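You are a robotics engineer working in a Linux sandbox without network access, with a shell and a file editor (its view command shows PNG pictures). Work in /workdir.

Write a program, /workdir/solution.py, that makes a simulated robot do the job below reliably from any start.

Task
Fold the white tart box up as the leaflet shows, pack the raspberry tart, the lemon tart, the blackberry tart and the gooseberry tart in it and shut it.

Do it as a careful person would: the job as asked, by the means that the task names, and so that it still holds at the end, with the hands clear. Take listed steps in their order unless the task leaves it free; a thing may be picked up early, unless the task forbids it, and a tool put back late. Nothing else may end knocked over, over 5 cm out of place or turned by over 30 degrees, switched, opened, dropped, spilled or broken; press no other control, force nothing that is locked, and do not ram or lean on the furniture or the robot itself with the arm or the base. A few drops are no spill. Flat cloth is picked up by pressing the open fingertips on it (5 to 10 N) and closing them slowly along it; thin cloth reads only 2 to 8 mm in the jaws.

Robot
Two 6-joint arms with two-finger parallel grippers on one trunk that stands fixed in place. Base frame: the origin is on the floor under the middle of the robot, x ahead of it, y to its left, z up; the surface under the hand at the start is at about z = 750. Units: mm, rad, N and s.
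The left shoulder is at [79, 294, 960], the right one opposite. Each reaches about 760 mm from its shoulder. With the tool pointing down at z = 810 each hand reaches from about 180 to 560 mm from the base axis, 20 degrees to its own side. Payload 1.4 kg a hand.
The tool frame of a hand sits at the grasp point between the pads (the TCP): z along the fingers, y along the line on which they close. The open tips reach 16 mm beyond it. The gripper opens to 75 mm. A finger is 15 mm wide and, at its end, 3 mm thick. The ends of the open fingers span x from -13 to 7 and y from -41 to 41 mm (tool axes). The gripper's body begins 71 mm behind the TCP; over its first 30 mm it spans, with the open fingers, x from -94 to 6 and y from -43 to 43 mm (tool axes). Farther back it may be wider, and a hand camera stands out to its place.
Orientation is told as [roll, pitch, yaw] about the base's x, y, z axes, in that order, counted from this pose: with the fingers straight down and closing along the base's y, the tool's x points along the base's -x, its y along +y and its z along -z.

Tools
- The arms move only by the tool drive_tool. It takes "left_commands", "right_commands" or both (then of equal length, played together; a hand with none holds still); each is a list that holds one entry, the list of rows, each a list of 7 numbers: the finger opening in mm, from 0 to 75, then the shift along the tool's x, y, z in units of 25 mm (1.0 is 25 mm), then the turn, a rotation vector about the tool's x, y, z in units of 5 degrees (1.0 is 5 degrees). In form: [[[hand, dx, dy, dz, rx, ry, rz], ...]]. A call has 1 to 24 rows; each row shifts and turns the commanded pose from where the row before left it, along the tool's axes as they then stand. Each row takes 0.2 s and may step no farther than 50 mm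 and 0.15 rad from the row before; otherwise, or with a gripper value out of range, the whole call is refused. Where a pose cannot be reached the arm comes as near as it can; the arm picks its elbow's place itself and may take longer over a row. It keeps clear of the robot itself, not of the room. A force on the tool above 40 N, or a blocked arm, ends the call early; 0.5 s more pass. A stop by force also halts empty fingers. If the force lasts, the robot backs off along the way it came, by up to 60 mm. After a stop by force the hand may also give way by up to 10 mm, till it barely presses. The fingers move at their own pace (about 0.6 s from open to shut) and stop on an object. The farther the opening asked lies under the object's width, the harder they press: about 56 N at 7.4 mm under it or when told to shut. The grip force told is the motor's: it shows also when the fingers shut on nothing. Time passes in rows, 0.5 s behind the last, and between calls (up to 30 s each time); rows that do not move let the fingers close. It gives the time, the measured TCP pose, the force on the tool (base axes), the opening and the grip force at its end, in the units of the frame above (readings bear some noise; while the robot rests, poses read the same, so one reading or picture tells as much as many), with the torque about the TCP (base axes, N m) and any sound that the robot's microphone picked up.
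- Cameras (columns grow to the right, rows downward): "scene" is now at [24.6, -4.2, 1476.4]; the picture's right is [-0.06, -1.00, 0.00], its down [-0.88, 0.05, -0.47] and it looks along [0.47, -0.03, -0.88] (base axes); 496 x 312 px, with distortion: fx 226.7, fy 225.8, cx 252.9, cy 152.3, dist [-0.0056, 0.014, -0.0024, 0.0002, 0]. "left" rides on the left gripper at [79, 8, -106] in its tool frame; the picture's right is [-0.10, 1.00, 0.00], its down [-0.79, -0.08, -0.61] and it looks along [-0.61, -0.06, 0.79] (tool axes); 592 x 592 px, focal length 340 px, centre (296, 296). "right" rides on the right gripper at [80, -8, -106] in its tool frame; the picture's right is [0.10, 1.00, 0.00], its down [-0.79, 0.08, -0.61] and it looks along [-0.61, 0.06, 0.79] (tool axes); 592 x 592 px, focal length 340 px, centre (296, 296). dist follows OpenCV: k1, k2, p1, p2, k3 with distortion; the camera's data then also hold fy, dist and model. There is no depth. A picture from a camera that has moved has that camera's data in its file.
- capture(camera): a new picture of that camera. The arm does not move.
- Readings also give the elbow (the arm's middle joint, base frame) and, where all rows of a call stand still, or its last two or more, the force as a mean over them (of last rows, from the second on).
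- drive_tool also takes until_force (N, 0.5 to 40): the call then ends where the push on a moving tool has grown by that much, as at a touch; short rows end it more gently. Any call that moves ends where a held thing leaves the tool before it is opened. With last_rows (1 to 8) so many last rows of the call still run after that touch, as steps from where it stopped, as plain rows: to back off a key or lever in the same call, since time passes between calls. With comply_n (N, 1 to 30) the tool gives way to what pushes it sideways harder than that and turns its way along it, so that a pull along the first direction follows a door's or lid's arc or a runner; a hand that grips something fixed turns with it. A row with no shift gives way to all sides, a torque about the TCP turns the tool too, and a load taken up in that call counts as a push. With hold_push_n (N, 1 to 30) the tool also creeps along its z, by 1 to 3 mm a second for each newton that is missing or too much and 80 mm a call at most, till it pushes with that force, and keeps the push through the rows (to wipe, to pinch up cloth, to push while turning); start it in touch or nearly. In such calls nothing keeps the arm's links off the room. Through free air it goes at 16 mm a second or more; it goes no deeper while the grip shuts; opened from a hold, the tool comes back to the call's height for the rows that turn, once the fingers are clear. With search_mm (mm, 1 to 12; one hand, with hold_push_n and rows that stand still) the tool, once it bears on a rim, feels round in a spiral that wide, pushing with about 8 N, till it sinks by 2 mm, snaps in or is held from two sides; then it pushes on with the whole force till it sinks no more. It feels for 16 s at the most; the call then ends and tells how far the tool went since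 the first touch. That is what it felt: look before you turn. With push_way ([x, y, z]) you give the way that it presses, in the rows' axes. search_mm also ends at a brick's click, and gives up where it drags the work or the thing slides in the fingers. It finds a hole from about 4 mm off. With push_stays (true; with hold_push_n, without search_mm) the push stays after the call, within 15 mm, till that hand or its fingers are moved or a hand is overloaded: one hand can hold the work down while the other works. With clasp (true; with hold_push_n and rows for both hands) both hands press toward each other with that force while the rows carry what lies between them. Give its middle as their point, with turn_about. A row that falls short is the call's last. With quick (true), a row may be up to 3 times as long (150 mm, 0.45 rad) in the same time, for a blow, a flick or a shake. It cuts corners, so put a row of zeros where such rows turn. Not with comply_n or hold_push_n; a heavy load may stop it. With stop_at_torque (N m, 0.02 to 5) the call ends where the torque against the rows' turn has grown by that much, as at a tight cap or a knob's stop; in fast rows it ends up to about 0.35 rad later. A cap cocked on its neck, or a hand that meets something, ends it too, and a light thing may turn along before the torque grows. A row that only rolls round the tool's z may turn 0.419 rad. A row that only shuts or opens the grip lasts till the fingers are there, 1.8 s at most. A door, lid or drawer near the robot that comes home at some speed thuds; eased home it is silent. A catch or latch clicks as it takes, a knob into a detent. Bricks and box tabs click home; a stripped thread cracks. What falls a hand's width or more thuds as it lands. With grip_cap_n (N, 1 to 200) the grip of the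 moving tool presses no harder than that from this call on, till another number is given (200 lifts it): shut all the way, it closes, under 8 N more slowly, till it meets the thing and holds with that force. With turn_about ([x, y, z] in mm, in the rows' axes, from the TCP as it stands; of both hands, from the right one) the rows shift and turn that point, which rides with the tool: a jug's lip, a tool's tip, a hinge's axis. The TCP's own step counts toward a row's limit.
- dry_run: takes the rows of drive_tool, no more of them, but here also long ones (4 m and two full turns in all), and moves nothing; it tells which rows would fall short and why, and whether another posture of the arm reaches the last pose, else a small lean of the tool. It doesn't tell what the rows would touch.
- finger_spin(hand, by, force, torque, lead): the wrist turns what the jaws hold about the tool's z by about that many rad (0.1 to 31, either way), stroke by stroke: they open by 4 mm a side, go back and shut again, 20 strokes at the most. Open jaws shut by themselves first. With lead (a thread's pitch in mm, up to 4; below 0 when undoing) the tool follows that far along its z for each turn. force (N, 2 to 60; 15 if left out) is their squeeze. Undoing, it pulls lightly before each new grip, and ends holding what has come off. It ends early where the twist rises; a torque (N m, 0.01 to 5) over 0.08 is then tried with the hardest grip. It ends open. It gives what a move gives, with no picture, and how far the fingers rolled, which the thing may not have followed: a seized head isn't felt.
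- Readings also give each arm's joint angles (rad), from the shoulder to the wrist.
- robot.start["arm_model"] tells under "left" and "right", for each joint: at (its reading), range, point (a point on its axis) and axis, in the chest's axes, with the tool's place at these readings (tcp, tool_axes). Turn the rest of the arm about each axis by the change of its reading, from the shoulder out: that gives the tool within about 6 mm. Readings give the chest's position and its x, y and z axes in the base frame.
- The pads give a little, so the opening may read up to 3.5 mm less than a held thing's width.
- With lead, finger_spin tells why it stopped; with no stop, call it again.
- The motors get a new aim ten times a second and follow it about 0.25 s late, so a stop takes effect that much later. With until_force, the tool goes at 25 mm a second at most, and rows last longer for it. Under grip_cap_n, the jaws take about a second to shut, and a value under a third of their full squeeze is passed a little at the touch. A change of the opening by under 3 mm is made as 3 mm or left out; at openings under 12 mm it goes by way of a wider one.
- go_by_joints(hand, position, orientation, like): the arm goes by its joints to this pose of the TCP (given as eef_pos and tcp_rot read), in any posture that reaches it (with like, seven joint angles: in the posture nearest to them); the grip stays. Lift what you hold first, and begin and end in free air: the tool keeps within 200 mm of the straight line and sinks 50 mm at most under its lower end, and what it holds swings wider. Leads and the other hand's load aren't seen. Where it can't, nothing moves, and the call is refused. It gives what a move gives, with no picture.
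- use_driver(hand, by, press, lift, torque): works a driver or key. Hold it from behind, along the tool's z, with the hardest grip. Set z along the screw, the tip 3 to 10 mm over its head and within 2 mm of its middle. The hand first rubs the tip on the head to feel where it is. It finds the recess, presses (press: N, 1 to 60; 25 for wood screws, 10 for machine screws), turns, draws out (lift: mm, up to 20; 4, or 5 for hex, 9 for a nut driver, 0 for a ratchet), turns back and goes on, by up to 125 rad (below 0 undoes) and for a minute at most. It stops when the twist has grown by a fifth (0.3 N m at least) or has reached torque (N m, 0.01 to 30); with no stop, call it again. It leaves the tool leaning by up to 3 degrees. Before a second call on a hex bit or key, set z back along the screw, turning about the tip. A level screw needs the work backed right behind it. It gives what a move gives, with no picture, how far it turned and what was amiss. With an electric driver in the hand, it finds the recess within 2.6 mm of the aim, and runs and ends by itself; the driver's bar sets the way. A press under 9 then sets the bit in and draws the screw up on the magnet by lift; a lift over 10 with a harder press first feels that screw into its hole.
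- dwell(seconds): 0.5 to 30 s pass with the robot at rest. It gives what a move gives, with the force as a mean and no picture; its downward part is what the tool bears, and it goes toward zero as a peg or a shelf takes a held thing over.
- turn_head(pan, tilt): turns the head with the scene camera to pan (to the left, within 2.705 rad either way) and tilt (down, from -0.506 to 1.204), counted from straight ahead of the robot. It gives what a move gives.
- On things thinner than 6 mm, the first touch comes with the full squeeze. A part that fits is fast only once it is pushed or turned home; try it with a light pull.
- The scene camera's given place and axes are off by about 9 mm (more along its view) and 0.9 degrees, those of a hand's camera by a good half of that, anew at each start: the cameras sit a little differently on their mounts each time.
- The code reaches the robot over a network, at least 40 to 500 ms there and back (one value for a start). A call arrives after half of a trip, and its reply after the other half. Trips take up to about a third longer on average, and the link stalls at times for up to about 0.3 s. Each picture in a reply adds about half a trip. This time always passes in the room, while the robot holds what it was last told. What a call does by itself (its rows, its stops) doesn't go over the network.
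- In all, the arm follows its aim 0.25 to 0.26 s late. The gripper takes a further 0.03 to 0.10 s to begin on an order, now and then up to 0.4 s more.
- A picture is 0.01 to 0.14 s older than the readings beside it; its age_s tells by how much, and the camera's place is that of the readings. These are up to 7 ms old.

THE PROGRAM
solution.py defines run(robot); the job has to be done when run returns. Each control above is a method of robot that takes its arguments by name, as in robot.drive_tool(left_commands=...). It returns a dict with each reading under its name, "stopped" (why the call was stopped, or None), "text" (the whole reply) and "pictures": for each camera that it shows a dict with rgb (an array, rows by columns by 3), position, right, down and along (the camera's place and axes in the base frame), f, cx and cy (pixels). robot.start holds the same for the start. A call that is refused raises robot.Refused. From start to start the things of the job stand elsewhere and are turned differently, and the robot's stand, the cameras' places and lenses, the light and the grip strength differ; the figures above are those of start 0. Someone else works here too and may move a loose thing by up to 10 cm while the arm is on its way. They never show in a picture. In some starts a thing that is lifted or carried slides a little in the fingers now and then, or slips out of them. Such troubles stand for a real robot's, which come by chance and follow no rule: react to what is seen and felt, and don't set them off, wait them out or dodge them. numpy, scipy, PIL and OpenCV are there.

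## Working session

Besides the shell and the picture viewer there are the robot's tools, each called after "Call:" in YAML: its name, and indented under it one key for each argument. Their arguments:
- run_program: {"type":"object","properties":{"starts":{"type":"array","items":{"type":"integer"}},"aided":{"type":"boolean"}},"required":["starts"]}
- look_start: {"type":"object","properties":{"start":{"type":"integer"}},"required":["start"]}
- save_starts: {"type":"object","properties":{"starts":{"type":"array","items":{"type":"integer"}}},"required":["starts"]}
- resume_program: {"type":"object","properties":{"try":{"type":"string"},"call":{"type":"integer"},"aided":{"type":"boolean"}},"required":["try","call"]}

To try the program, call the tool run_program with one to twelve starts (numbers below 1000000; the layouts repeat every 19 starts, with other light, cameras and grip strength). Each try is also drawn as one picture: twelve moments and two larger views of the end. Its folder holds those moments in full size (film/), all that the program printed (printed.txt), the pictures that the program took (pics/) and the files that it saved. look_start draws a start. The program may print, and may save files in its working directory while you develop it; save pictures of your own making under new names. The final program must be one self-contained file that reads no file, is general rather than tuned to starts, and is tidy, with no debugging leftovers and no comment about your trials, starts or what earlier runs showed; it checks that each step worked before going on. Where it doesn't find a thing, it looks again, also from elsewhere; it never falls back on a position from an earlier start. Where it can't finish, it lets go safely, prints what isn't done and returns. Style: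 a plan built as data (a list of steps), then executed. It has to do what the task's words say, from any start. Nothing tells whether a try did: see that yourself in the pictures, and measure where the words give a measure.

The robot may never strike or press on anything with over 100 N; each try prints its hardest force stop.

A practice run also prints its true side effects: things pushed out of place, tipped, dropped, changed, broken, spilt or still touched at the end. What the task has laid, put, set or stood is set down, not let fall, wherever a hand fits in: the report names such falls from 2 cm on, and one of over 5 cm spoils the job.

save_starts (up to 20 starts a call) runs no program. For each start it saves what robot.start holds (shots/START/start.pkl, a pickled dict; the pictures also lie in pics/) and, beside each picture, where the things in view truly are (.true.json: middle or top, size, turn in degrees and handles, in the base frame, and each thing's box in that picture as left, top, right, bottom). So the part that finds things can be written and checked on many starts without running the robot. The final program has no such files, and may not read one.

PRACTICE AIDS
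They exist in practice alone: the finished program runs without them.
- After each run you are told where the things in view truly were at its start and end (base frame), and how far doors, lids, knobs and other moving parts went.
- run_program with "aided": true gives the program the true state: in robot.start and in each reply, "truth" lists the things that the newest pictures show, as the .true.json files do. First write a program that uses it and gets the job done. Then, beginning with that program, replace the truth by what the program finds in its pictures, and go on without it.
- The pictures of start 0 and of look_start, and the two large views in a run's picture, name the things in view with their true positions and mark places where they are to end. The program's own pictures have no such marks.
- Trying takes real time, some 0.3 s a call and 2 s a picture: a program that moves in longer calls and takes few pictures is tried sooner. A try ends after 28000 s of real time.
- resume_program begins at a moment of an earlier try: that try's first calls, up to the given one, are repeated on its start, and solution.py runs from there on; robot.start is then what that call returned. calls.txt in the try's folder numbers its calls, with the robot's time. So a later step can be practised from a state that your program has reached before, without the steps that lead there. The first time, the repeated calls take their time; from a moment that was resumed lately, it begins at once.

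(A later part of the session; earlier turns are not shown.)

```bash
cd /workdir; cat fin/3_vision.py
```

```text
# ---------------------------------------------------------------- seeing


def project(points, pose, focal, centre):
    local = (points - pose[0]) @ pose[1]
    return local[..., :2] / np.maximum(local[..., 2:], 1e-3) * focal + centre


class View:
    """A picture without distortion, its camera's pose and how unsure that is (rad, mm)."""

    def __init__(self, picture):
        self.focal = float(picture["f"])
        self.centre = np.array([picture["cx"], picture["cy"]], float)
        self.rgb = np.ascontiguousarray(picture["rgb"])
        if "dist" in picture:
            lens = np.array([[self.focal, 0, self.centre[0]], [0, picture["fy"], self.centre[1]], [0, 0, 1]])
            plain = np.array([[self.focal, 0, self.centre[0]], [0, self.focal, self.centre[1]], [0, 0, 1]])
            self.rgb = cv2.undistort(self.rgb, lens, np.array(picture["dist"], float), None, plain)
        axes = np.array([picture["right"], picture["down"], picture["along"]]).T
        self.pose, self.spread = (np.array(picture["position"], float), orthonormal(axes)), np.repeat([0.02, 5.0], 3)
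        self.size = np.array(self.rgb.shape[1::-1])
        light = np.log(cv2.GaussianBlur(self.rgb.astype(np.float32), (0, 0), 0.7) + 10)
        # Green and blue against red: these tell the card from the wood also in shadows.
        self.tint = light[..., 1:] - light[..., :1]
        bright = light.max(2)
        self.dark = cv2.dilate((bright < np.percentile(bright, 75) - 1.0).astype(np.uint8), np.ones((3, 3), np.uint8)) > 0
        self.hidden, self.backed = np.zeros(self.rgb.shape[:2], bool), np.ones(self.rgb.shape[:2], bool)
        self.tone, self.wood, self.white = None, np.array([-0.22, -0.6]), np.array([-0.08, -0.2])

    def project(self, points, pose=None):
        return project(points, pose or self.pose, self.focal, self.centre)

    def at(self, image, pixels):
        """An image's values at these pixels, or at the nearest ones in it."""
        columns, rows = np.moveaxis(np.clip(pixels + 0.5, 0, self.size - 1).astype(int), -1, 0)
        return image[rows, columns]

    def shows(self, points, pose=None, border=4):
        """Whether points lie in the picture and not behind the robot."""
        pixels = self.project(points, pose)
        return ((pixels > border) & (pixels < self.size - 1 - border)).all(-1) & ~self.at(self.hidden, pixels)

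    def hide(self, balls):
        """Marks what these balls cover."""
        mask, depths = self.hidden.astype(np.uint8), (balls[:, :3] - self.pose[0]) @ self.pose[1][:, 2]
        for pixel, depth, radius in zip(self.project(balls[:, :3]), depths, balls[:, 3]):
            if depth > radius + 5:
                stretch = np.hypot(1, np.linalg.norm(pixel - self.centre) / self.focal)
                if stretch < 3:
                    size = int(self.focal * radius * stretch / np.sqrt(depth ** 2 - radius ** 2)) + 1
                    cv2.circle(mask, (int(pixel[0]), int(pixel[1])), size, 1, -1)
        self.hidden = mask > 0

    def back(self, is_wood):
        """Finds the pixels with bare table behind them."""
        pixels = np.stack(np.meshgrid(*(np.arange(3.5, count, 8) for count in self.size)), -1)
        rays = np.dstack([(pixels - self.centre) / self.focal, np.ones(pixels.shape[:2])]) @ self.pose[1].T
        wood = is_wood(self.pose[0] + rays * (TABLE - self.pose[0][2]) / np.minimum(rays[..., 2:], -1e-3))
        self.backed = cv2.resize(wood.astype(np.uint8), tuple(self.size), interpolation=cv2.INTER_NEAREST) > 0

    def grade(self, is_wood, usual=None):
        """Sets the tone: 0 for wood, 1 for card. Where one of them hardly shows, the camera's usual tints serve."""
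        self.back(is_wood)
        tints = self.tint[self.backed & ~self.hidden & ~self.dark & (self.tint[..., 1] > -1.1)]
        if len(tints) > 500:
            level = np.percentile(tints[:, 1], [8, 97]).mean()
            self.wood, self.white = (np.median(tints[side * (tints[:, 1] - level) >= 0], 0) for side in (-1, 1))
        if usual is not None and (len(tints) <= 500 or np.abs([self.wood, self.white] - usual).max() > 0.12):
            self.wood, self.white = usual
        self.tone = (self.tint[..., 1] - self.wood[1]) / max(self.white[1] - self.wood[1], 0.15)

    def votes(self):
        """For each pixel, from -1 to 1, how much it speaks for card standing before the table."""
        votes = np.clip((self.tone - 0.45) * 5, -1, 1) * ~(self.hidden | self.dark)
        return np.where(self.backed, votes, np.minimum(votes, 0))

    def bright_part(self, box, shape, pose=None):
        """The pixels that are sure to look like card."""
        shaded = shape.shaded(box.local((pose or self.pose)[0]))
        return self.silhouette(box, shape, pose) & ~self.silhouette(box, shape, pose, shaded)

    def silhouette(self, box, shape, pose=None, names=PANELS):
        """The pixels that the card covers."""
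        position, rotation = pose or self.pose
        mask = np.zeros(self.hidden.shape, np.uint8)
        for faces in shape.solids(names):
            corners = [corner for face in faces for corner in in_front(box.world(face), position, rotation[:, 2])]
            if len(corners) > 2:
                pixels = np.round(self.project(np.array(corners), pose) * 4).astype(np.int32)
                cv2.fillConvexPoly(mask, cv2.convexHull(pixels), 1, shift=2)
        return mask > 0


def in_front(polygon, position, along):
    """The part of a polygon that lies before a camera."""
    depth = (polygon - position) @ along - 15
    kept = []
    for i in range(len(polygon)):
        if depth[i - 1] * depth[i] < 0:
            kept.append(polygon[i] + (polygon[i - 1] - polygon[i]) * depth[i] / (depth[i] - depth[i - 1]))
        if depth[i] >= 0:
            kept.append(polygon[i])
    return kept


class Outline:
    """Those edge samples of the card that a camera sees against the background or against a shaded face."""

    def __init__(self, view, pose, box, shape, skip=()):
        points, out, normals = shape.edges()

        def pixels_of(shift):
            return view.project(box.world(points + shift), pose)

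        pixels = pixels_of(0)
        tangent = pixels_of(np.cross(out, normals)) - pixels
        length = np.linalg.norm(tangent, axis=1) + 1e-9
        across = np.c_[-tangent[:, 1], tangent[:, 0]] / length[:, None]
        across *= np.sign(((pixels_of(out) - pixels) * across).sum(1))[:, None]
        points = points + normals * np.sign(((pixels_of(normals) - pixels) * across).sum(1))[:, None] * CARD / 2
        pixels, shaded = pixels_of(0), shape.shaded(box.local(pose[0]))
        covered, shade = view.silhouette(box, shape, pose), view.silhouette(box, shape, pose, shaded)

        def all_in(mask, *offsets):
            return np.all([view.at(mask, pixels + offset * across) for offset in offsets], 0)

        depth = (box.world(points) - pose[0]) @ pose[1][:, 2]
        seen = view.shows(box.world(points), pose, 8) & (depth > 30) & ~np.isin(OWNERS, list(skip))
        rim = np.isin(OWNERS, shaded) & all_in(covered & ~shade, 2, 4) & all_in(shade, -2)
        seen &= rim | all_in(~covered & ~view.dark, 2, 4)
        backed, doubtful = (rim | all_in(view.backed, 3))[seen], all_in(shade, -2)[seen]
        across[rim] *= -1
        self.points, self.pixels, self.across, self.owners = points[seen], pixels[seen], across[seen], OWNERS[seen]
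        self.scale, self.sure = view.focal / depth[seen], backed & ~doubtful
        self.weight = np.minimum(length[seen], 1.0) * np.where(backed, 1.0, 0.3) * np.where(doubtful, 0.6, 1.0)

    def nearest_steps(self, view, reach):
        """The strongest step from card to wood within reach (pixels) of each sample, and a weight for it."""
        offsets = np.arange(-reach - 1.5, reach + 1.51, 0.25)
        line = self.pixels[:, None] + self.across[:, None] * offsets[None, :, None]
        profile = np.maximum(map_coordinates(view.tone, [line[..., 1], line[..., 0]], order=1, mode="nearest"), -0.15)
        steps = profile[:, :-12] - profile[:, 12:]
        best, height = steps.argmax(1), steps.max(1)
        inner = profile[np.arange(len(best)), best]
        weight = np.clip(height / 0.45, 0, 1) * (height > 0.12) * (inner > 0.25) * (best > 0) * (best < steps.shape[1] - 1)
        return self.pixels + self.across * offsets[6:-6][best][:, None], weight


class Fit:
    """The card's place and folds and the camera's pose, fitted to the card's edges in a picture.

    slack tells how unsure the place is (mm, mm, degrees), loose how unsure the named creases are (degrees).
    """

    def __init__(self, view, box, shape, slack, loose=(), skip=()):
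        self.view, self.pose, self.box, self.shape = view, view.pose, box, shape
        self.loose, self.skip = dict(loose), skip
        self.first = np.r_[box.values, [shape[name] for name in self.loose]]
        self.prior = np.r_[slack, list(self.loose.values()), view.spread] ** -2.0
        self.covariance, self.share, self.length = np.diag(1 / self.prior), 0.0, 0.0

    def support(self):
        """The length of outline that is seen, less what should be seen and isn't and less for a far move."""
        moved = self.departure(0)[:3] ** 2 @ self.prior[:3]
        return self.length * (2.5 - 1.5 / max(self.share, 0.1)) - 40 * moved

    def departure(self, change):
        """How far all unknowns have come from their first guesses."""
        own = np.r_[self.box.values, np.array([self.shape[name] for name in self.loose]) + change] - self.first
        return np.r_[own, rotvec(self.pose[1] @ self.view.pose[1].T), self.pose[0] - self.view.pose[0]]

    def motions(self, outline):
        """How each loose crease moves each sample."""
        motions = np.zeros(outline.points.shape + (len(self.loose),))
        for k, name in enumerate(self.loose):
            motions[..., k] = self.shape.motion(name, outline.points, outline.owners)
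        return motions

    def misses(self, outline, found, motions, change):
        """How far the samples lie from the steps found for them, and how the unknowns move them."""
        (position, rotation), across = self.pose, outline.across
        points = self.box.world(outline.points + motions @ change)
        local = (points - position) @ rotation
        pull = np.c_[across, -(across * local[:, :2]).sum(1) / local[:, 2]] / local[:, 2:] @ rotation.T
        pull *= self.view.focal
        jac = np.c_[pull[:, :2], np.radians(np.cross(points - self.box.origin, pull)[:, 2]),
                    np.einsum("ni,nik->nk", pull @ self.box.rotation, motions),
                    np.cross(pull, points - position), -pull]
        return ((self.view.project(points, self.pose) - found) * across).sum(1), jac

    def refine(self, *reaches):
        """Draws the outline onto the edges within ever smaller reaches (mm)."""
        for reach in reaches:
            outline = Outline(self.view, self.pose, self.box, self.shape, self.skip)
            if len(outline.points) < 10:
                self.share = self.length = 0.0
                break
            pixels = max(2.5, round(reach * np.median(outline.scale)))
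            found, weight = outline.nearest_steps(self.view, pixels)
            motions, change = self.motions(outline), np.zeros(len(self.loose))
            for _ in range(3):
                miss, jac = self.misses(outline, found, motions, change)
                trust = weight * outline.weight / (4 + 4 * (miss / max(pixels / 4, 0.8, outline.scale.mean() * 0.7)) ** 2)
                self.covariance = np.linalg.inv(np.diag(self.prior) + jac.T @ (jac * trust[:, None]))
                step = -self.covariance @ (self.prior * self.departure(change) + jac.T @ (trust * miss))
                self.box, change = Frame(*(self.box.values + step[:3])), change + step[3:-6]
                self.pose = self.pose[0] + step[-3:], turn(step[-6:-3]) @ self.pose[1]
            hits = (np.abs(miss) < 1.0 + outline.scale) & (weight > 0)
            self.length, self.share = 4.0 * hits.sum(), hits.sum() / max((hits | outline.sure).sum(), 20)
            self.shape = self.shape.but({name: self.shape[name] + more for name, more in zip(self.loose, change)})
        return self

    def foresee(self):
        """How unsure the place (mm) and creases (degrees) would stay after this picture, and the outline's length."""
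        outline = Outline(self.view, self.pose, self.box, self.shape)
        jac = self.misses(outline, outline.pixels, self.motions(outline), np.zeros(len(self.loose)))[1]
        weight = outline.weight * (outline.weight > 0.3)
        information = np.diag(self.prior) + jac.T @ (jac * weight[:, None]) / 16
        return np.sqrt(np.diag(np.linalg.inv(information))[:-6]), 4 * weight.sum()

    def likely(self, shape, name, angles):
        """The three of these angles of a crease at which the card covers more card and less wood than nearby."""
        view, votes = self.view, self.view.votes()
        totals = np.array([votes[view.bright_part(self.box, shape.but({name: angle}), self.pose)].sum()
                           for angle in angles])
        peaks = np.flatnonzero((totals >= np.r_[totals[1:], -np.inf]) & (totals > np.r_[-np.inf, totals[:-1]]))
        return angles[peaks[np.argsort(-totals[peaks])[:3]]]


def spread_of(reach, step):
    return np.arange(-round(reach / step), round(reach / step) + 1) * step


def align(view, box, shape, reach, swing, skip=()):
    """Fits the card in one picture when it may have slid by reach (mm) and turned by swing (degrees)."""
    slack, outline = [reach, reach, swing], Outline(view, view.pose, box, shape, skip)
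    if len(outline.points) < 10:
        return Fit(view, box, shape, slack, skip=skip)
    scale = np.percentile(outline.scale, 75)
    step = max(min(reach / 8, 14), 2 / scale)
    some = slice(None, None, len(outline.points) // 100 + 1)
    outward = np.c_[outline.across, np.zeros(len(outline.across))] @ view.pose[1].T @ box.rotation
    outward *= (0.8 * step * scale / outline.scale)[:, None]
    pairs = np.array([outline.points - outward, outline.points + outward])[:, some]
    pivot = np.average(outline.points, 0, outline.scale ** 2) * [1, 1, 0]
    smooth = cv2.GaussianBlur(np.clip(view.tone, 0.2, 0.7), (0, 0), 0.4 * step * scale)
    smooth[view.hidden] = smooth[[0, -1]] = smooth[:, [0, -1]] = np.nan
    shifts = np.array([(x, y, 0) for x, y in product(spread_of(reach, step), repeat=2)])
    places, scores = [], []
    for yaw in box.values[2] + spread_of(swing, step / 2.8):
        origins = box.world(pivot) + shifts - about(EZ, yaw) @ pivot
        inner, outer = view.at(smooth, view.project((pairs @ about(EZ, yaw).T)[:, None] + origins[:, None]))
        scores.append(np.nan_to_num(inner - outer) @ outline.weight[some])
        places.append(np.c_[origins[:, :2], np.full(len(origins), yaw)])
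    places, scores = np.concatenate(places), np.concatenate(scores)
    fits = [Fit(view, box, shape, slack, skip=skip).refine(8, 5, 3, 2, 2)]
    while len(fits) < 5 and not (len(fits) > 1 and reach < 50 and fits[-1].share > 0.85):
        best = places[scores.argmax()]
        scores[np.linalg.norm((places - best) * [1, 1, 2.8], axis=1) < 2.5 * step] = -np.inf
        fits.append(Fit(view, box, shape, slack, skip=skip))
        fits[-1].box = Frame(*best)
        fits[-1].refine(2 * step, 1.2 * step, 0.7 * step, 2, 2)
    return max(fits, key=Fit.support)


def locate(view, box, shape, reach, swing, unsure):
    """Fits the card in a picture; unsure gives the range of angles for creases that may be anywhere."""
    if 4 < shape["back wall"] < 75:
        unsure = {"back wall": (shape["back wall"] - 15, shape["back wall"] + 12)} | unsure
    loose = {name: 2.5 for name, panel in PANELS.items() if panel.parent and (shape[name] or shape[panel.parent])}
    loose |= {"lid": 5.0} if "back wall" in unsure else {}
    loose |= dict.fromkeys(unsure, 8.0)
    skip = {kin for name in unsure for kin in family(name)}
    rough = max((align(view, box, shape, reach, swing, left_out) for left_out in [(), skip][:1 + bool(skip)]),
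                key=Fit.support)

    def attempt(guess, start):
        fit = Fit(view, box, guess, [reach, reach, swing], loose)
        fit.box, fit.pose = start.box, start.pose
        return fit.refine(7, 5, 3, 2, 2)

    def merit(fit):
        return fit.support() - 3 * sum(min(abs(fit.shape[name] - shape[name]), 30) for name in unsure)

    best = attempt(shape, rough)
    for name, (low, high) in unsure.items():
        angles = rough.likely(best.shape, name, np.arange(low, high + 1, 4.0))
        guesses = [best.shape.but({name: angle}) for angle in angles if abs(angle - best.shape[name]) > 3]
        best = max([best] + [attempt(guess, rough) for guess in guesses], key=merit)
        if best.share < 0.85 and len(family(name)) > 1:
            guesses = [best.shape.but({name: angle}) for angle in np.arange(low, high + 1, 6.0)]
            best = max([best] + [attempt(guess, align(view, box, guess, reach, swing)) for guess in guesses], key=merit)
    tones = view.tone[view.bright_part(best.box, best.shape, best.pose) & ~view.hidden & ~view.dark]
    as_expected = not unsure and reach <= 25 and best.box.distance(box) < 8
    least_share, least_length = (0.5, 60) if as_expected else (0.7, min(60 + 2 * reach, 160))
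    if best.share < least_share or best.length < least_length or (tones > 0.45).sum() < 0.55 * len(tones):
        raise Trouble("the box is not where it should be")
    return best


def ambiguity(view, box, shape, unsure):
    """How easily the creases' angles may be taken for quite other ones in this view."""
    own, total = view.silhouette(box, shape), 0.0
    pixel = (np.linalg.norm(box.origin - view.pose[0]) / view.focal) ** 2
    for name, (low, high) in unsure.items():
        others = [view.silhouette(box, shape.but({name: angle})) for angle in np.arange(low, high + 1, 12)
                  if abs(angle - shape[name]) > 15]
        areas = [((other != own) & view.backed & ~view.hidden).sum() * pixel for other in others]
        total += 1500 / (min(areas, default=np.inf) + 200)
    return total


def find_finger_tips(pictures):
    """The pixels of the two open finger tips, from pictures with changing backgrounds."""
    value = np.median([cv2.GaussianBlur(rgb.max(2).astype(np.float32), (0, 0), 0.6) for rgb in pictures], 0)
    tips = []
    for left in (140, 330):
        window = cv2.resize(value[210:330, left:left + 120], None, fx=4, fy=4, interpolation=cv2.INTER_LINEAR)
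        level = (np.percentile(window, 4) + np.percentile(window, 70)) / 2
        _, labels = cv2.connectedComponents((window < level).astype(np.uint8))
        lowest = labels[-1][labels[-1] > 0]
        if not len(lowest):
            return None
        rows, columns = np.nonzero(labels == np.bincount(lowest).argmax())
        if rows.min() < 8:
            return None
        tips.append([left + (columns[rows <= rows.min() + 10].mean() - 1.5) / 4, 210 + (rows.min() - 2) / 4])
    return np.array(tips)
```

```bash
cd /workdir; cat fin/2_card.py; sed -n 208,226p fin/8_steps.py; grep -E '^(==|!|\?|\*)' runs/115_start7/log.txt | cut -c1-260 | head -70
```

```text
# ---------------------------------------------------------------- the card
# The box frame has its origin on the table under the middle of the base, Y toward the double front wall and
# Z up; the far side is at +X. All measures are those of the flat blank.


def oblong(x0, x1, y0, y1):
    return [(x0, y0), (x1, y0), (x1, y1), (x0, y1)]


def edge_samples(polygon, step=4.0):
    """Points along a convex polygon in the middle of the card, and their normals out of it."""
    corners = np.c_[polygon, np.full(len(polygon), CARD / 2)]
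    samples = []
    for a, b in zip(corners, np.roll(corners, -1, 0)):
        length = np.linalg.norm(b - a)
        if length >= 8:
            normal = np.cross(b - a, EZ) / length
            normal *= np.sign(normal @ (a - corners.mean(0)))
            shares = np.linspace(2, length - 2, max(2, int(length / step))) / length
            samples += [(a + (b - a) * share, normal) for share in shares]
    return np.array(samples)


def half_planes(polygon):
    """The edges of a convex polygon as eight rows (normal, distance), some of them twice."""
    corners = np.array(polygon, float)
    normals = (np.roll(corners, -1, 0) - corners) @ [[0, -1], [1, 0]]
    normals /= np.linalg.norm(normals, axis=1)[:, None] * np.sign(normals[0] @ (corners[0] - corners.mean(0)))
    return np.resize(np.c_[normals, (normals * corners).sum(1)], (8, 3))


class Panel:
    """A stiff part of the card: the panel that it hangs on, the middle of its crease and the way out from it."""

    def __init__(self, parent, hinge, out, *pieces):
        self.parent, self.hinge, self.out = parent, np.r_[hinge, CARD / 2], np.r_[out, 0.0]
        self.axis, self.pieces = np.cross(self.out, EZ), [np.array(piece, float) for piece in pieces]
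        self.length = max(((piece - hinge) @ out).max() for piece in self.pieces)
        self.samples = np.concatenate([edge_samples(piece) for piece in pieces])


def make_panels():
    front_ear = np.array([(89.5, 88), (134, 88), (134, 127), (124, 147.2), (89.5, 147.2)])
    back_ear = np.array([(89.5, -88), (134, -88), (134, -124), (124, -144.6), (89.5, -144.6)])
    wing = np.array([(81.5, -147), (90, -148.7), (97, -153), (110, -168), (123, -192), (123, -291), (81.5, -308.5)])
    inner_wall = [(-84, 147.3), (84, 147.3), (81.3, 193.6), (-81.3, 193.6)]
    tabs = oblong(-62, -32.5, 193.6, 196.4), oblong(32.5, 62, 193.6, 196.4)
    panels = {
        "base": Panel(None, (0, 0), (0, 0), oblong(-86.5, 86.5, -91.7, 91.6)),
        "front wall": Panel("base", (0, 91.6), (0, 1), oblong(-86.5, 86.5, 91.6, 140.5)),
        "wall top": Panel("front wall", (0, 140.5), (0, 1), oblong(-84, 84, 140.5, 147.3)),
        "inner wall": Panel("wall top", (0, 147.3), (0, 1), inner_wall, *tabs),
        "back wall": Panel("base", (0, -91.7), (0, -1), oblong(-86.5, 86.5, -140.8, -91.7)),
        "lid": Panel("back wall", (0, -140.8), (0, -1), oblong(-81.5, 81.5, -314, -140.8)),
        "flap": Panel("lid", (0, -314), (0, -1), [(-76, -314), (76, -314), (66, -355), (-66, -355)]),
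    }
    for name, x in (("far", 1), ("near", -1)):
        side = f"{name} side"
        panels[side] = Panel("base", (86.5 * x, 0), (x, 0), oblong(86.5 * x, 135.6 * x, -88, 88))
        panels[f"{name} front ear"] = Panel(side, (110 * x, 88), (0, 1), front_ear * [x, 1])
        panels[f"{name} back ear"] = Panel(side, (110 * x, -88), (0, -1), back_ear * [x, 1])
        panels[f"{name} wing"] = Panel("lid", (81.5 * x, -240), (x, 0), wing * [x, 1])
    return panels


PANELS = make_panels()
SIDES, HINGES = ("far side", "near side"), ("back wall", "lid")
PIECES = [name for name, panel in PANELS.items() for _ in panel.pieces]
PIECE_EDGES = np.array([half_planes(piece) for panel in PANELS.values() for piece in panel.pieces])
OWNERS = np.array([name for name, panel in PANELS.items() for _ in panel.samples])


def family(name):
    """A panel and all that hang on it."""
    return [name] + [kin for child, panel in PANELS.items() if panel.parent == name for kin in family(child)]


def rest_after(angle):
    """The angle that a crease springs back to when it has been held at this one."""
    return max(0.0, 0.64 * (angle - 12))


class Shape:
    """The card with its creases at given angles in degrees."""

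    def __init__(self, angles):
        self.angles = {name: float(angles.get(name, 0.0)) for name in PANELS}
        self.places = {"base": (np.eye(3), np.zeros(3))}
        for name, panel in PANELS.items():
            if panel.parent:
                rotation, shift = self.places[panel.parent]
                fold = about(panel.axis, self.angles[name])
                self.places[name] = rotation @ fold, rotation @ (panel.hinge - fold @ panel.hinge) + shift

    def __getitem__(self, name):
        return self.angles[name]

    def but(self, changes):
        return Shape({**self.angles, **changes})

    def point(self, name, flat):
        """Where a point of the flat blank has got to."""
        rotation, shift = self.places[name]
        return np.asarray(flat, float) @ rotation.T + shift

    def shaded(self, eye):
        """The panels that turn a steep outer face to this point. In the table's light such a face may look like wood."""
        return [name for name, (rotation, shift) in self.places.items()
                if (eye - shift) @ rotation[:, 2] < 0 and rotation[2, 2] > -0.5 and name != "inner wall"]

    def solids(self, names):
        """The corners of the two faces of each piece of these panels."""
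        for name in names:
            for piece in PANELS[name].pieces:
                yield [self.point(name, np.c_[piece, np.full(len(piece), z)]) for z in (0.0, CARD)]

    def edges(self):
        """For all edge samples: the point, the way out of the panel and the panel's normal."""
        parts = [(self.point(name, panel.samples[:, 0]), panel.samples[:, 1] @ self.places[name][0].T,
                  np.tile(self.places[name][0][:, 2], (len(panel.samples), 1))) for name, panel in PANELS.items()]
        return [np.concatenate(part) for part in zip(*parts)]

    def motion(self, crease, points, owners):
        """How points of the card move for a degree more at a crease."""
        panel = PANELS[crease]
        way = np.cross(self.places[crease][0] @ panel.axis, points - self.point(crease, panel.hinge))
        return np.radians(way) * np.isin(owners, family(crease))[:, None]

    def gap(self, balls, skip=()):
        """The least distance of balls from the table and from the panels that are not skipped."""
        kept = [i for i, name in enumerate(PIECES) if name not in skip]
        rotations, shifts = map(np.array, zip(*(self.places[PIECES[i]] for i in kept)))
        local = (balls[..., None, :, :3] - shifts[:, None]) @ rotations
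        edges = PIECE_EDGES[kept]
        beside = (local[..., :2] @ edges[..., :2].transpose(0, 2, 1) - edges[:, None, :, 2]).max(-1)
        apart = np.hypot(np.maximum(beside, 0), np.maximum(np.abs(local[..., 2] - CARD / 2) - CARD / 2, 0))
        return (np.minimum(apart.min(-2), balls[..., 2]) - balls[..., 3]).min(-1)
        low = sorted((side for side in SIDES if rig.shape[side] < 80), key=lambda side: -rig.shape[side])
        if len(low) <= len(SIDES) - count:
            return
        if rig.shape[low[0]] > 35:
            fold_side(rig, low[0])
        else:
            raise_side(rig, low)
    raise Trouble("the side wall does not stay up")


def ear_options(rig, ear):
    """Holds on an ear from above. Where the fingers widen toward the crease, they keep farther from it."""
    side, up = PANELS[ear].parent, PANELS[ear].axis @ PANELS[PANELS[ear].parent].out
    top, depth, lean = (140, 35, 90) if "front" in ear else (149, 39, 80)
    stages = [rig.shape.but({side: 90, ear: angle}) for angle in (max(0, rig.shape[ear]), 45, 90, top, rest_after(top))]
    holds = [Grip(ear, 8 * up, 33, 90 * up, up), Grip(ear, 8 * up, depth, lean * up, -up)]
    return grip_options(rig.shape, holds, stages, 50)


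== 0 find the blank and the tarts #0 t0 B[378,-173,27] 
* find_tarts r[-17,-11] l[-18,-11] b[-15,-11] g[-15,-12] sheet[305,144,66] 
== 1 learn the arms' errors #4 t10 B[378,-173,27] 
* fit_errors moved[22,4,0] err[ 5.6 -0.5  0. ] left n4 rms1.4 tipsTrue right n6 rms1.3 tipsTrue 
* find_tarts r[3,-3] l[2,-3] b[4,-3] g[4,-5] sheet[325,152,66] 
== 2 stand one side up #35 t68 B[378,-173,27] 
* choose right comfort51 cost0 far side al0 lean0 f1 
* choose right comfort50 cost-5 far side al0 lean0 f1 
* choose right comfort51 cost-11 far side al0 lean0 f1 
* choose right comfort56 cost-16 far side al0 lean0 f1 
* best_place [364,-191,31]->[364,-191,31] hint(385, -230, -10) worth[20] space17 
* take_side_to right comfort28 cost0 far side al0 lean0 f-1 
== 3 stand the other side up #110 t296 B[366,-184,30] FBe-17 FFe-17 FS89
* best_place [370,-186,31]->[370,-186,31] hint(385, -225, -10) worth[20] space17 
* choose right comfort39 cost0 near side al0 lean0 f1 
* best_place [375,-187,31]->[405,-215,-28] hint(360, -215, -20) worth[16] space15 
* choose right comfort55 cost0 far side al0 lean0 f1 
? #134 locate failed r45 B[392,-216,-28] FBe-17 FFe-17 FS89 NS12
!! stand the other side up: the near side is not in the jaws
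* best_place [403,-221,-27]->[403,-221,-27] hint(385, -225, -10) worth[20] space19 
* choose right comfort41 cost-12 near side al0 lean0 f-1 
* best_place [412,-223,-27]->[412,-223,-27] hint(385, -225, -10) worth[20] space26 
* choose right comfort38 cost-18 near side al0 lean0 f-1 
* best_place [418,-229,-29]->[418,-229,-29] hint(360, -215, -20) worth[16] space25 
* take_side_to right comfort21 cost4 near side al20 lean-40 f-1 
== 4 turn the four ears in #183 t502 B[409,-223,-28] FBe-17 FFe-17 FS89 NBe-15 NFe-14 NS88
* choose right comfort-26 cost0 far front ear al8 lean90 f-1.0 
* choose right comfort64 cost3 far back ear al-8 lean-80 f1.0 
* choose right comfort14 cost0 near back ear al8 lean90 f1.0 
* choose right comfort41 cost0 near front ear al-8 lean-90 f-1.0 
* best_place [420,-224,-26]->[390,-260,0] hint(390, -260, 0) worth[20,17,20,20,18,20,20,18] space68 
* choose right comfort75 cost0 near side al0 lean0 f-1 
* choose right comfort21 cost0 far front ear al8 lean90 f-1.0 
* choose left comfort26 cost2 z[13,-48,-87] x[97,26,0] at[-55,174,4] 
* choose right comfort36 cost3 far back ear al-8 lean-80 f1.0 
* choose left comfort27 cost-6 z[13,-48,-87] x[97,26,0] at[-55,174,4] 
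* choose right comfort60 cost0 near back ear al8 lean90 f1.0 
* choose left comfort21 cost-6 z[13,-48,-87] x[97,26,0] at[-55,174,4] 
* choose right comfort56 cost0 near front ear al-8 lean-90 f-1.0 
* choose left comfort33 cost2 z[-18,-68,-71] x[-97,26,0] at[55,174,4] 
* choose right comfort77 cost0 near back ear al8 lean90 f1.0 
* best_place [391,-262,2]->[391,-262,2] hint(390, -260, 0) worth[19,20] space59 
* choose right comfort77 cost0 near back ear al8 lean90 f1.0 
* choose left comfort37 cost0 z[-18,-68,-71] x[-97,26,0] at[0,174,4] 
!! turn the four ears in: the near back ear is not in the jaws
* choose right comfort70 cost0 near back ear al8 lean90 f1.0 
* best_place [388,-247,0]->[388,-247,0] hint(390, -260, 0) worth[20,20] space72 
* choose right comfort70 cost0 near back ear al8 lean90 f1.0 
* choose left comfort33 cost0 z[-18,-68,-71] x[-97,26,0] at[0,174,4] 
!! turn the four ears in: the near back ear is not in the jaws
* choose right comfort70 cost0 near back ear al8 lean90 f1.0 
* best_place [390,-238,1]->[390,-238,1] hint(390, -260, 0) worth[18,20] space62 
* choose right comfort70 cost0 near back ear al8 lean90 f1.0 
* choose left comfort29 cost0 z[-18,-68,-71] x[-97,26,0] at[0,174,4] 
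!! turn the four ears in: the near back ear is not in the jaws
* choose right comfort67 cost0 near back ear al8 lean90 f1.0 
* best_place [391,-230,1]->[391,-230,1] hint(390, -260, 0) worth[16,20] space62 
* choose right comfort67 cost0 near back ear al8 lean90 f1.0 
* choose left comfort25 cost0 z[25,-43,-87] x[-87,-50,0] at[0,174,4] 
!! turn the four ears in: the near back ear is not in the jaws
!! Not done: turn the four ears in; raise the front wall; lock the inner wall; raise the back wall; start the near wing; start the far wing; press the near wing in; press the far wing in; fold the flap in; set the box ready; pack the raspberry tart; pack the l
== end #317 t871 B[382,-220,1] FBe88 FFe82 FS89 NBe88 NFe81 NS88
```

```bash
cd /workdir; ./N 115/7 228 275 | ./C | cut -c1-220 | head -90; ls runs/115_start7/ runs/115_start7/pics | head -80 | tr '\n' ' '
```

```text
#228 r g[-165,-137,180] e[1,-1,-2] w74 G0 F[2,1,0] B[386,-259,1] FFe82 NFe-14
#229 l g[-55,174,50] e[0,-2,1] w0 G45 F[1,0,-3]
#230 l g[55,174,44] e[0,3,0] w0 G44 F[-9,3,1]
#231 l g[55,174,20] e[-2,2,0] w0 G44 F[3,-2,0]
#232 l g[55,174,4] e[-1,2,-1] w0 G44 F[0,0,10]
#233 r g[-102,119,87] e[0,1,0] w49 G0 F[-3,-4,0]
= #234 hand r25 share0.90 len248 moved[5,0,0] err[10,0,1] cam[0,0,0]
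#235 r g[-102,119,32] e[-1,1,0] w49 G0 F[0,1,3]
#236 r g[-87,121,33] e[-3,1,0] w2 G58 F[-5,-2,-1] B[384,-260,1]z754
#238 r g[-65,63,33] e[-2,-1,-2] w2 G58 F[4,1,-2] B[381,-259,0]z754 NFe137
#239 dwell
#240 r g[-54,93,33] e[-2,1,0] w2 G58 F[-5,-1,0] B[381,-259,0]z755 FW-2 IW2 NFe82
#241 r g[-54,93,33] e[-2,1,0] w2 G58 F[-5,-1,0] B[382,-259,1]z755 NFe81
#242 r g[-54,93,88] e[2,1,-1] w29 G0 F[0,0,-2] B[382,-259,1]
#243 l g[51,174,50] e[-2,0,0] w0 G44 F[0,-1,-3]
#244 l g[-148,663,180] e[-1,-1,1] w75 G0 F[3,1,2]
#245 r g[-27,45,181] e[0,2,-2] w75 G0 F[1,0,-3]
= #246 hand r45 share0.98 len1236 moved[-5,-3,0] err[9,-3,1] cam[0,0,-1] NFe=87/81 FFe=83/82 NBe=4/88 FBe=94/89
* choose right comfort77 cost0 near back ear al8 lean90 f1.0
* best_place [391,-262,2]->[391,-262,2] hint(390, -260, 0) worth[19,20] space59
* choose right comfort77 cost0 near back ear al8 lean90 f1.0
* choose left comfort37 cost0 at[0,174,4]
#247 r g[-165,-133,180] e[1,3,-2] w75 G0 F[4,0,1]
#248 l g[0,174,44] e[-1,3,-1] w0 G39 F[-6,3,0]
#249 l g[0,174,20] e[-2,2,0] w0 G39 F[-2,1,3]
#250 l g[0,174,4] e[-2,2,0] w0 G39 F[2,0,11]
#251 r g[-83,-121,88] e[0,4,-3] w50 G0 F[-2,1,1]
= #252 hand r25 share0.95 len480 moved[-6,2,0] err[3,-1,1] cam[0,0,0] NFe=87/81 NBe=4/88
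#253 r g[-83,-121,33] e[1,3,-1] w50 G0 F[-1,0,2]
#254 r g[-84,-121,33] e[2,3,-2] w0 G45 F[3,-1,-2]
!! turn the four ears in: the near back ear is not in the jaws
#255 l g[4,173,4] e[-4,-13,21] w59 G0 F[3,-6,6] B[382,-257,0]
#256 l g[12,204,61] e[-2,0,1] w59 G0 F[0,-1,-3] B[383,-247,0]
#257 r g[-82,-118,31] e[2,3,-2] w59 G0 F[-3,1,0]
#258 r g[-82,-118,101] e[3,1,-2] w59 G0 F[1,1,-3]
#259 l g[-133,664,180] e[1,0,1] w74 G0 F[2,1,2]
#260 r g[-160,-135,180] e[2,2,-2] w74 G0 F[0,-1,-3]
= #261 scene r140 share0.92 len1404 moved[2,13,-1] err[4,0,1] cam[0,0,0] FS=95/89 NBe=-0/88
#262 r g[-43,-164,125] e[1,1,-1] w74 G0 F[-5,0,0]
= #263 hand r20 share1.00 len932 moved[1,-1,-1] err[5,0,0] cam[0,0,0] NFe=87/81 NBe=15/88
* choose right comfort70 cost0 near back ear al8 lean90 f1.0
* best_place [388,-247,0]->[388,-247,0] hint(390, -260, 0) worth[20,20] space72
* choose right comfort70 cost0 near back ear al8 lean90 f1.0
* choose left comfort33 cost0 at[0,174,4]
#264 r g[-158,-153,180] e[2,1,-2] w74 G0 F[4,-2,0]
#265 l g[0,174,44] e[-2,3,1] w0 G42 F[-6,3,2]
#266 l g[0,174,20] e[-3,2,1] w0 G43 F[-1,0,3]
#267 l g[0,174,4] e[-2,1,-1] w0 G42 F[-6,3,12]
#268 r g[-77,-120,88] e[-1,2,-2] w49 G0 F[0,-1,1]
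= #269 hand r25 share0.98 len548 moved[-3,1,2] err[2,1,2] cam[0,0,-1] NFe=87/81 NBe=15/88
#270 r g[-77,-120,33] e[-1,2,-1] w49 G0 F[0,0,2]
#271 r g[-78,-120,33] e[2,2,-2] w0 G44 F[1,-1,-3]
!! turn the four ears in: the near back ear is not in the jaws
#272 l g[7,174,4] e[-5,-14,21] w59 G0 F[4,-5,8] B[383,-246,0]
#273 l g[17,204,61] e[-2,-1,1] w60 G0 F[0,-1,-3] B[384,-238,0]
#274 r g[-75,-118,31] e[2,1,-2] w59 G0 F[-2,1,2]
#275 r g[-75,-118,101] e[2,0,-1] w59 G0 F[1,1,-2]
runs/115_start7/: calls.txt ck_00_0.pkl ck_01_4.pkl ck_02_35.pkl ck_03_110.pkl ck_04_183.pkl film film.png log.txt pics printed.txt rec.pkl solution.py  runs/115_start7/pics: 000_left.json 000_left.png 000_right.json 000_right.png 000_scene.json 000_scene.png 005_scene.json 005_scene.png 006_scene.json 006_scene.png 008_right.json 008_right.png 011_right.json 011_right.png 013_right.json 013_right.png 016_right.json 016_right.png 018_right.json 018_right.png 021_right.json 021_right.png 026_left.json 026_left.png 028_left.json 028_left.png 031_left.json 031_left.png 033_left.json 033_left.png 036_left.json 036_left.png 038_left.json 038_left.png 042_scene.json 042_scene.png 043_scene.json 043_scene.png 046_right.json 046_right.png 048_right.json 048_right.png 065_right.json 065_right.png 067_right.json 067_right.png 070_right.json 070_right.png 084_left.json 084_left.png 088_right.json 088_right.png 090_right.json 090_right.png 107_left.json 107_left.png 110_right.json 110_right.png 121_left.json 121_left.png 125_right.json 125_right.png 138_right.json 138_right.png 
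```

```bash
cd /workdir; python3 ov.py 115/7 246,263 700 && echo OK
```

```text
OK
```

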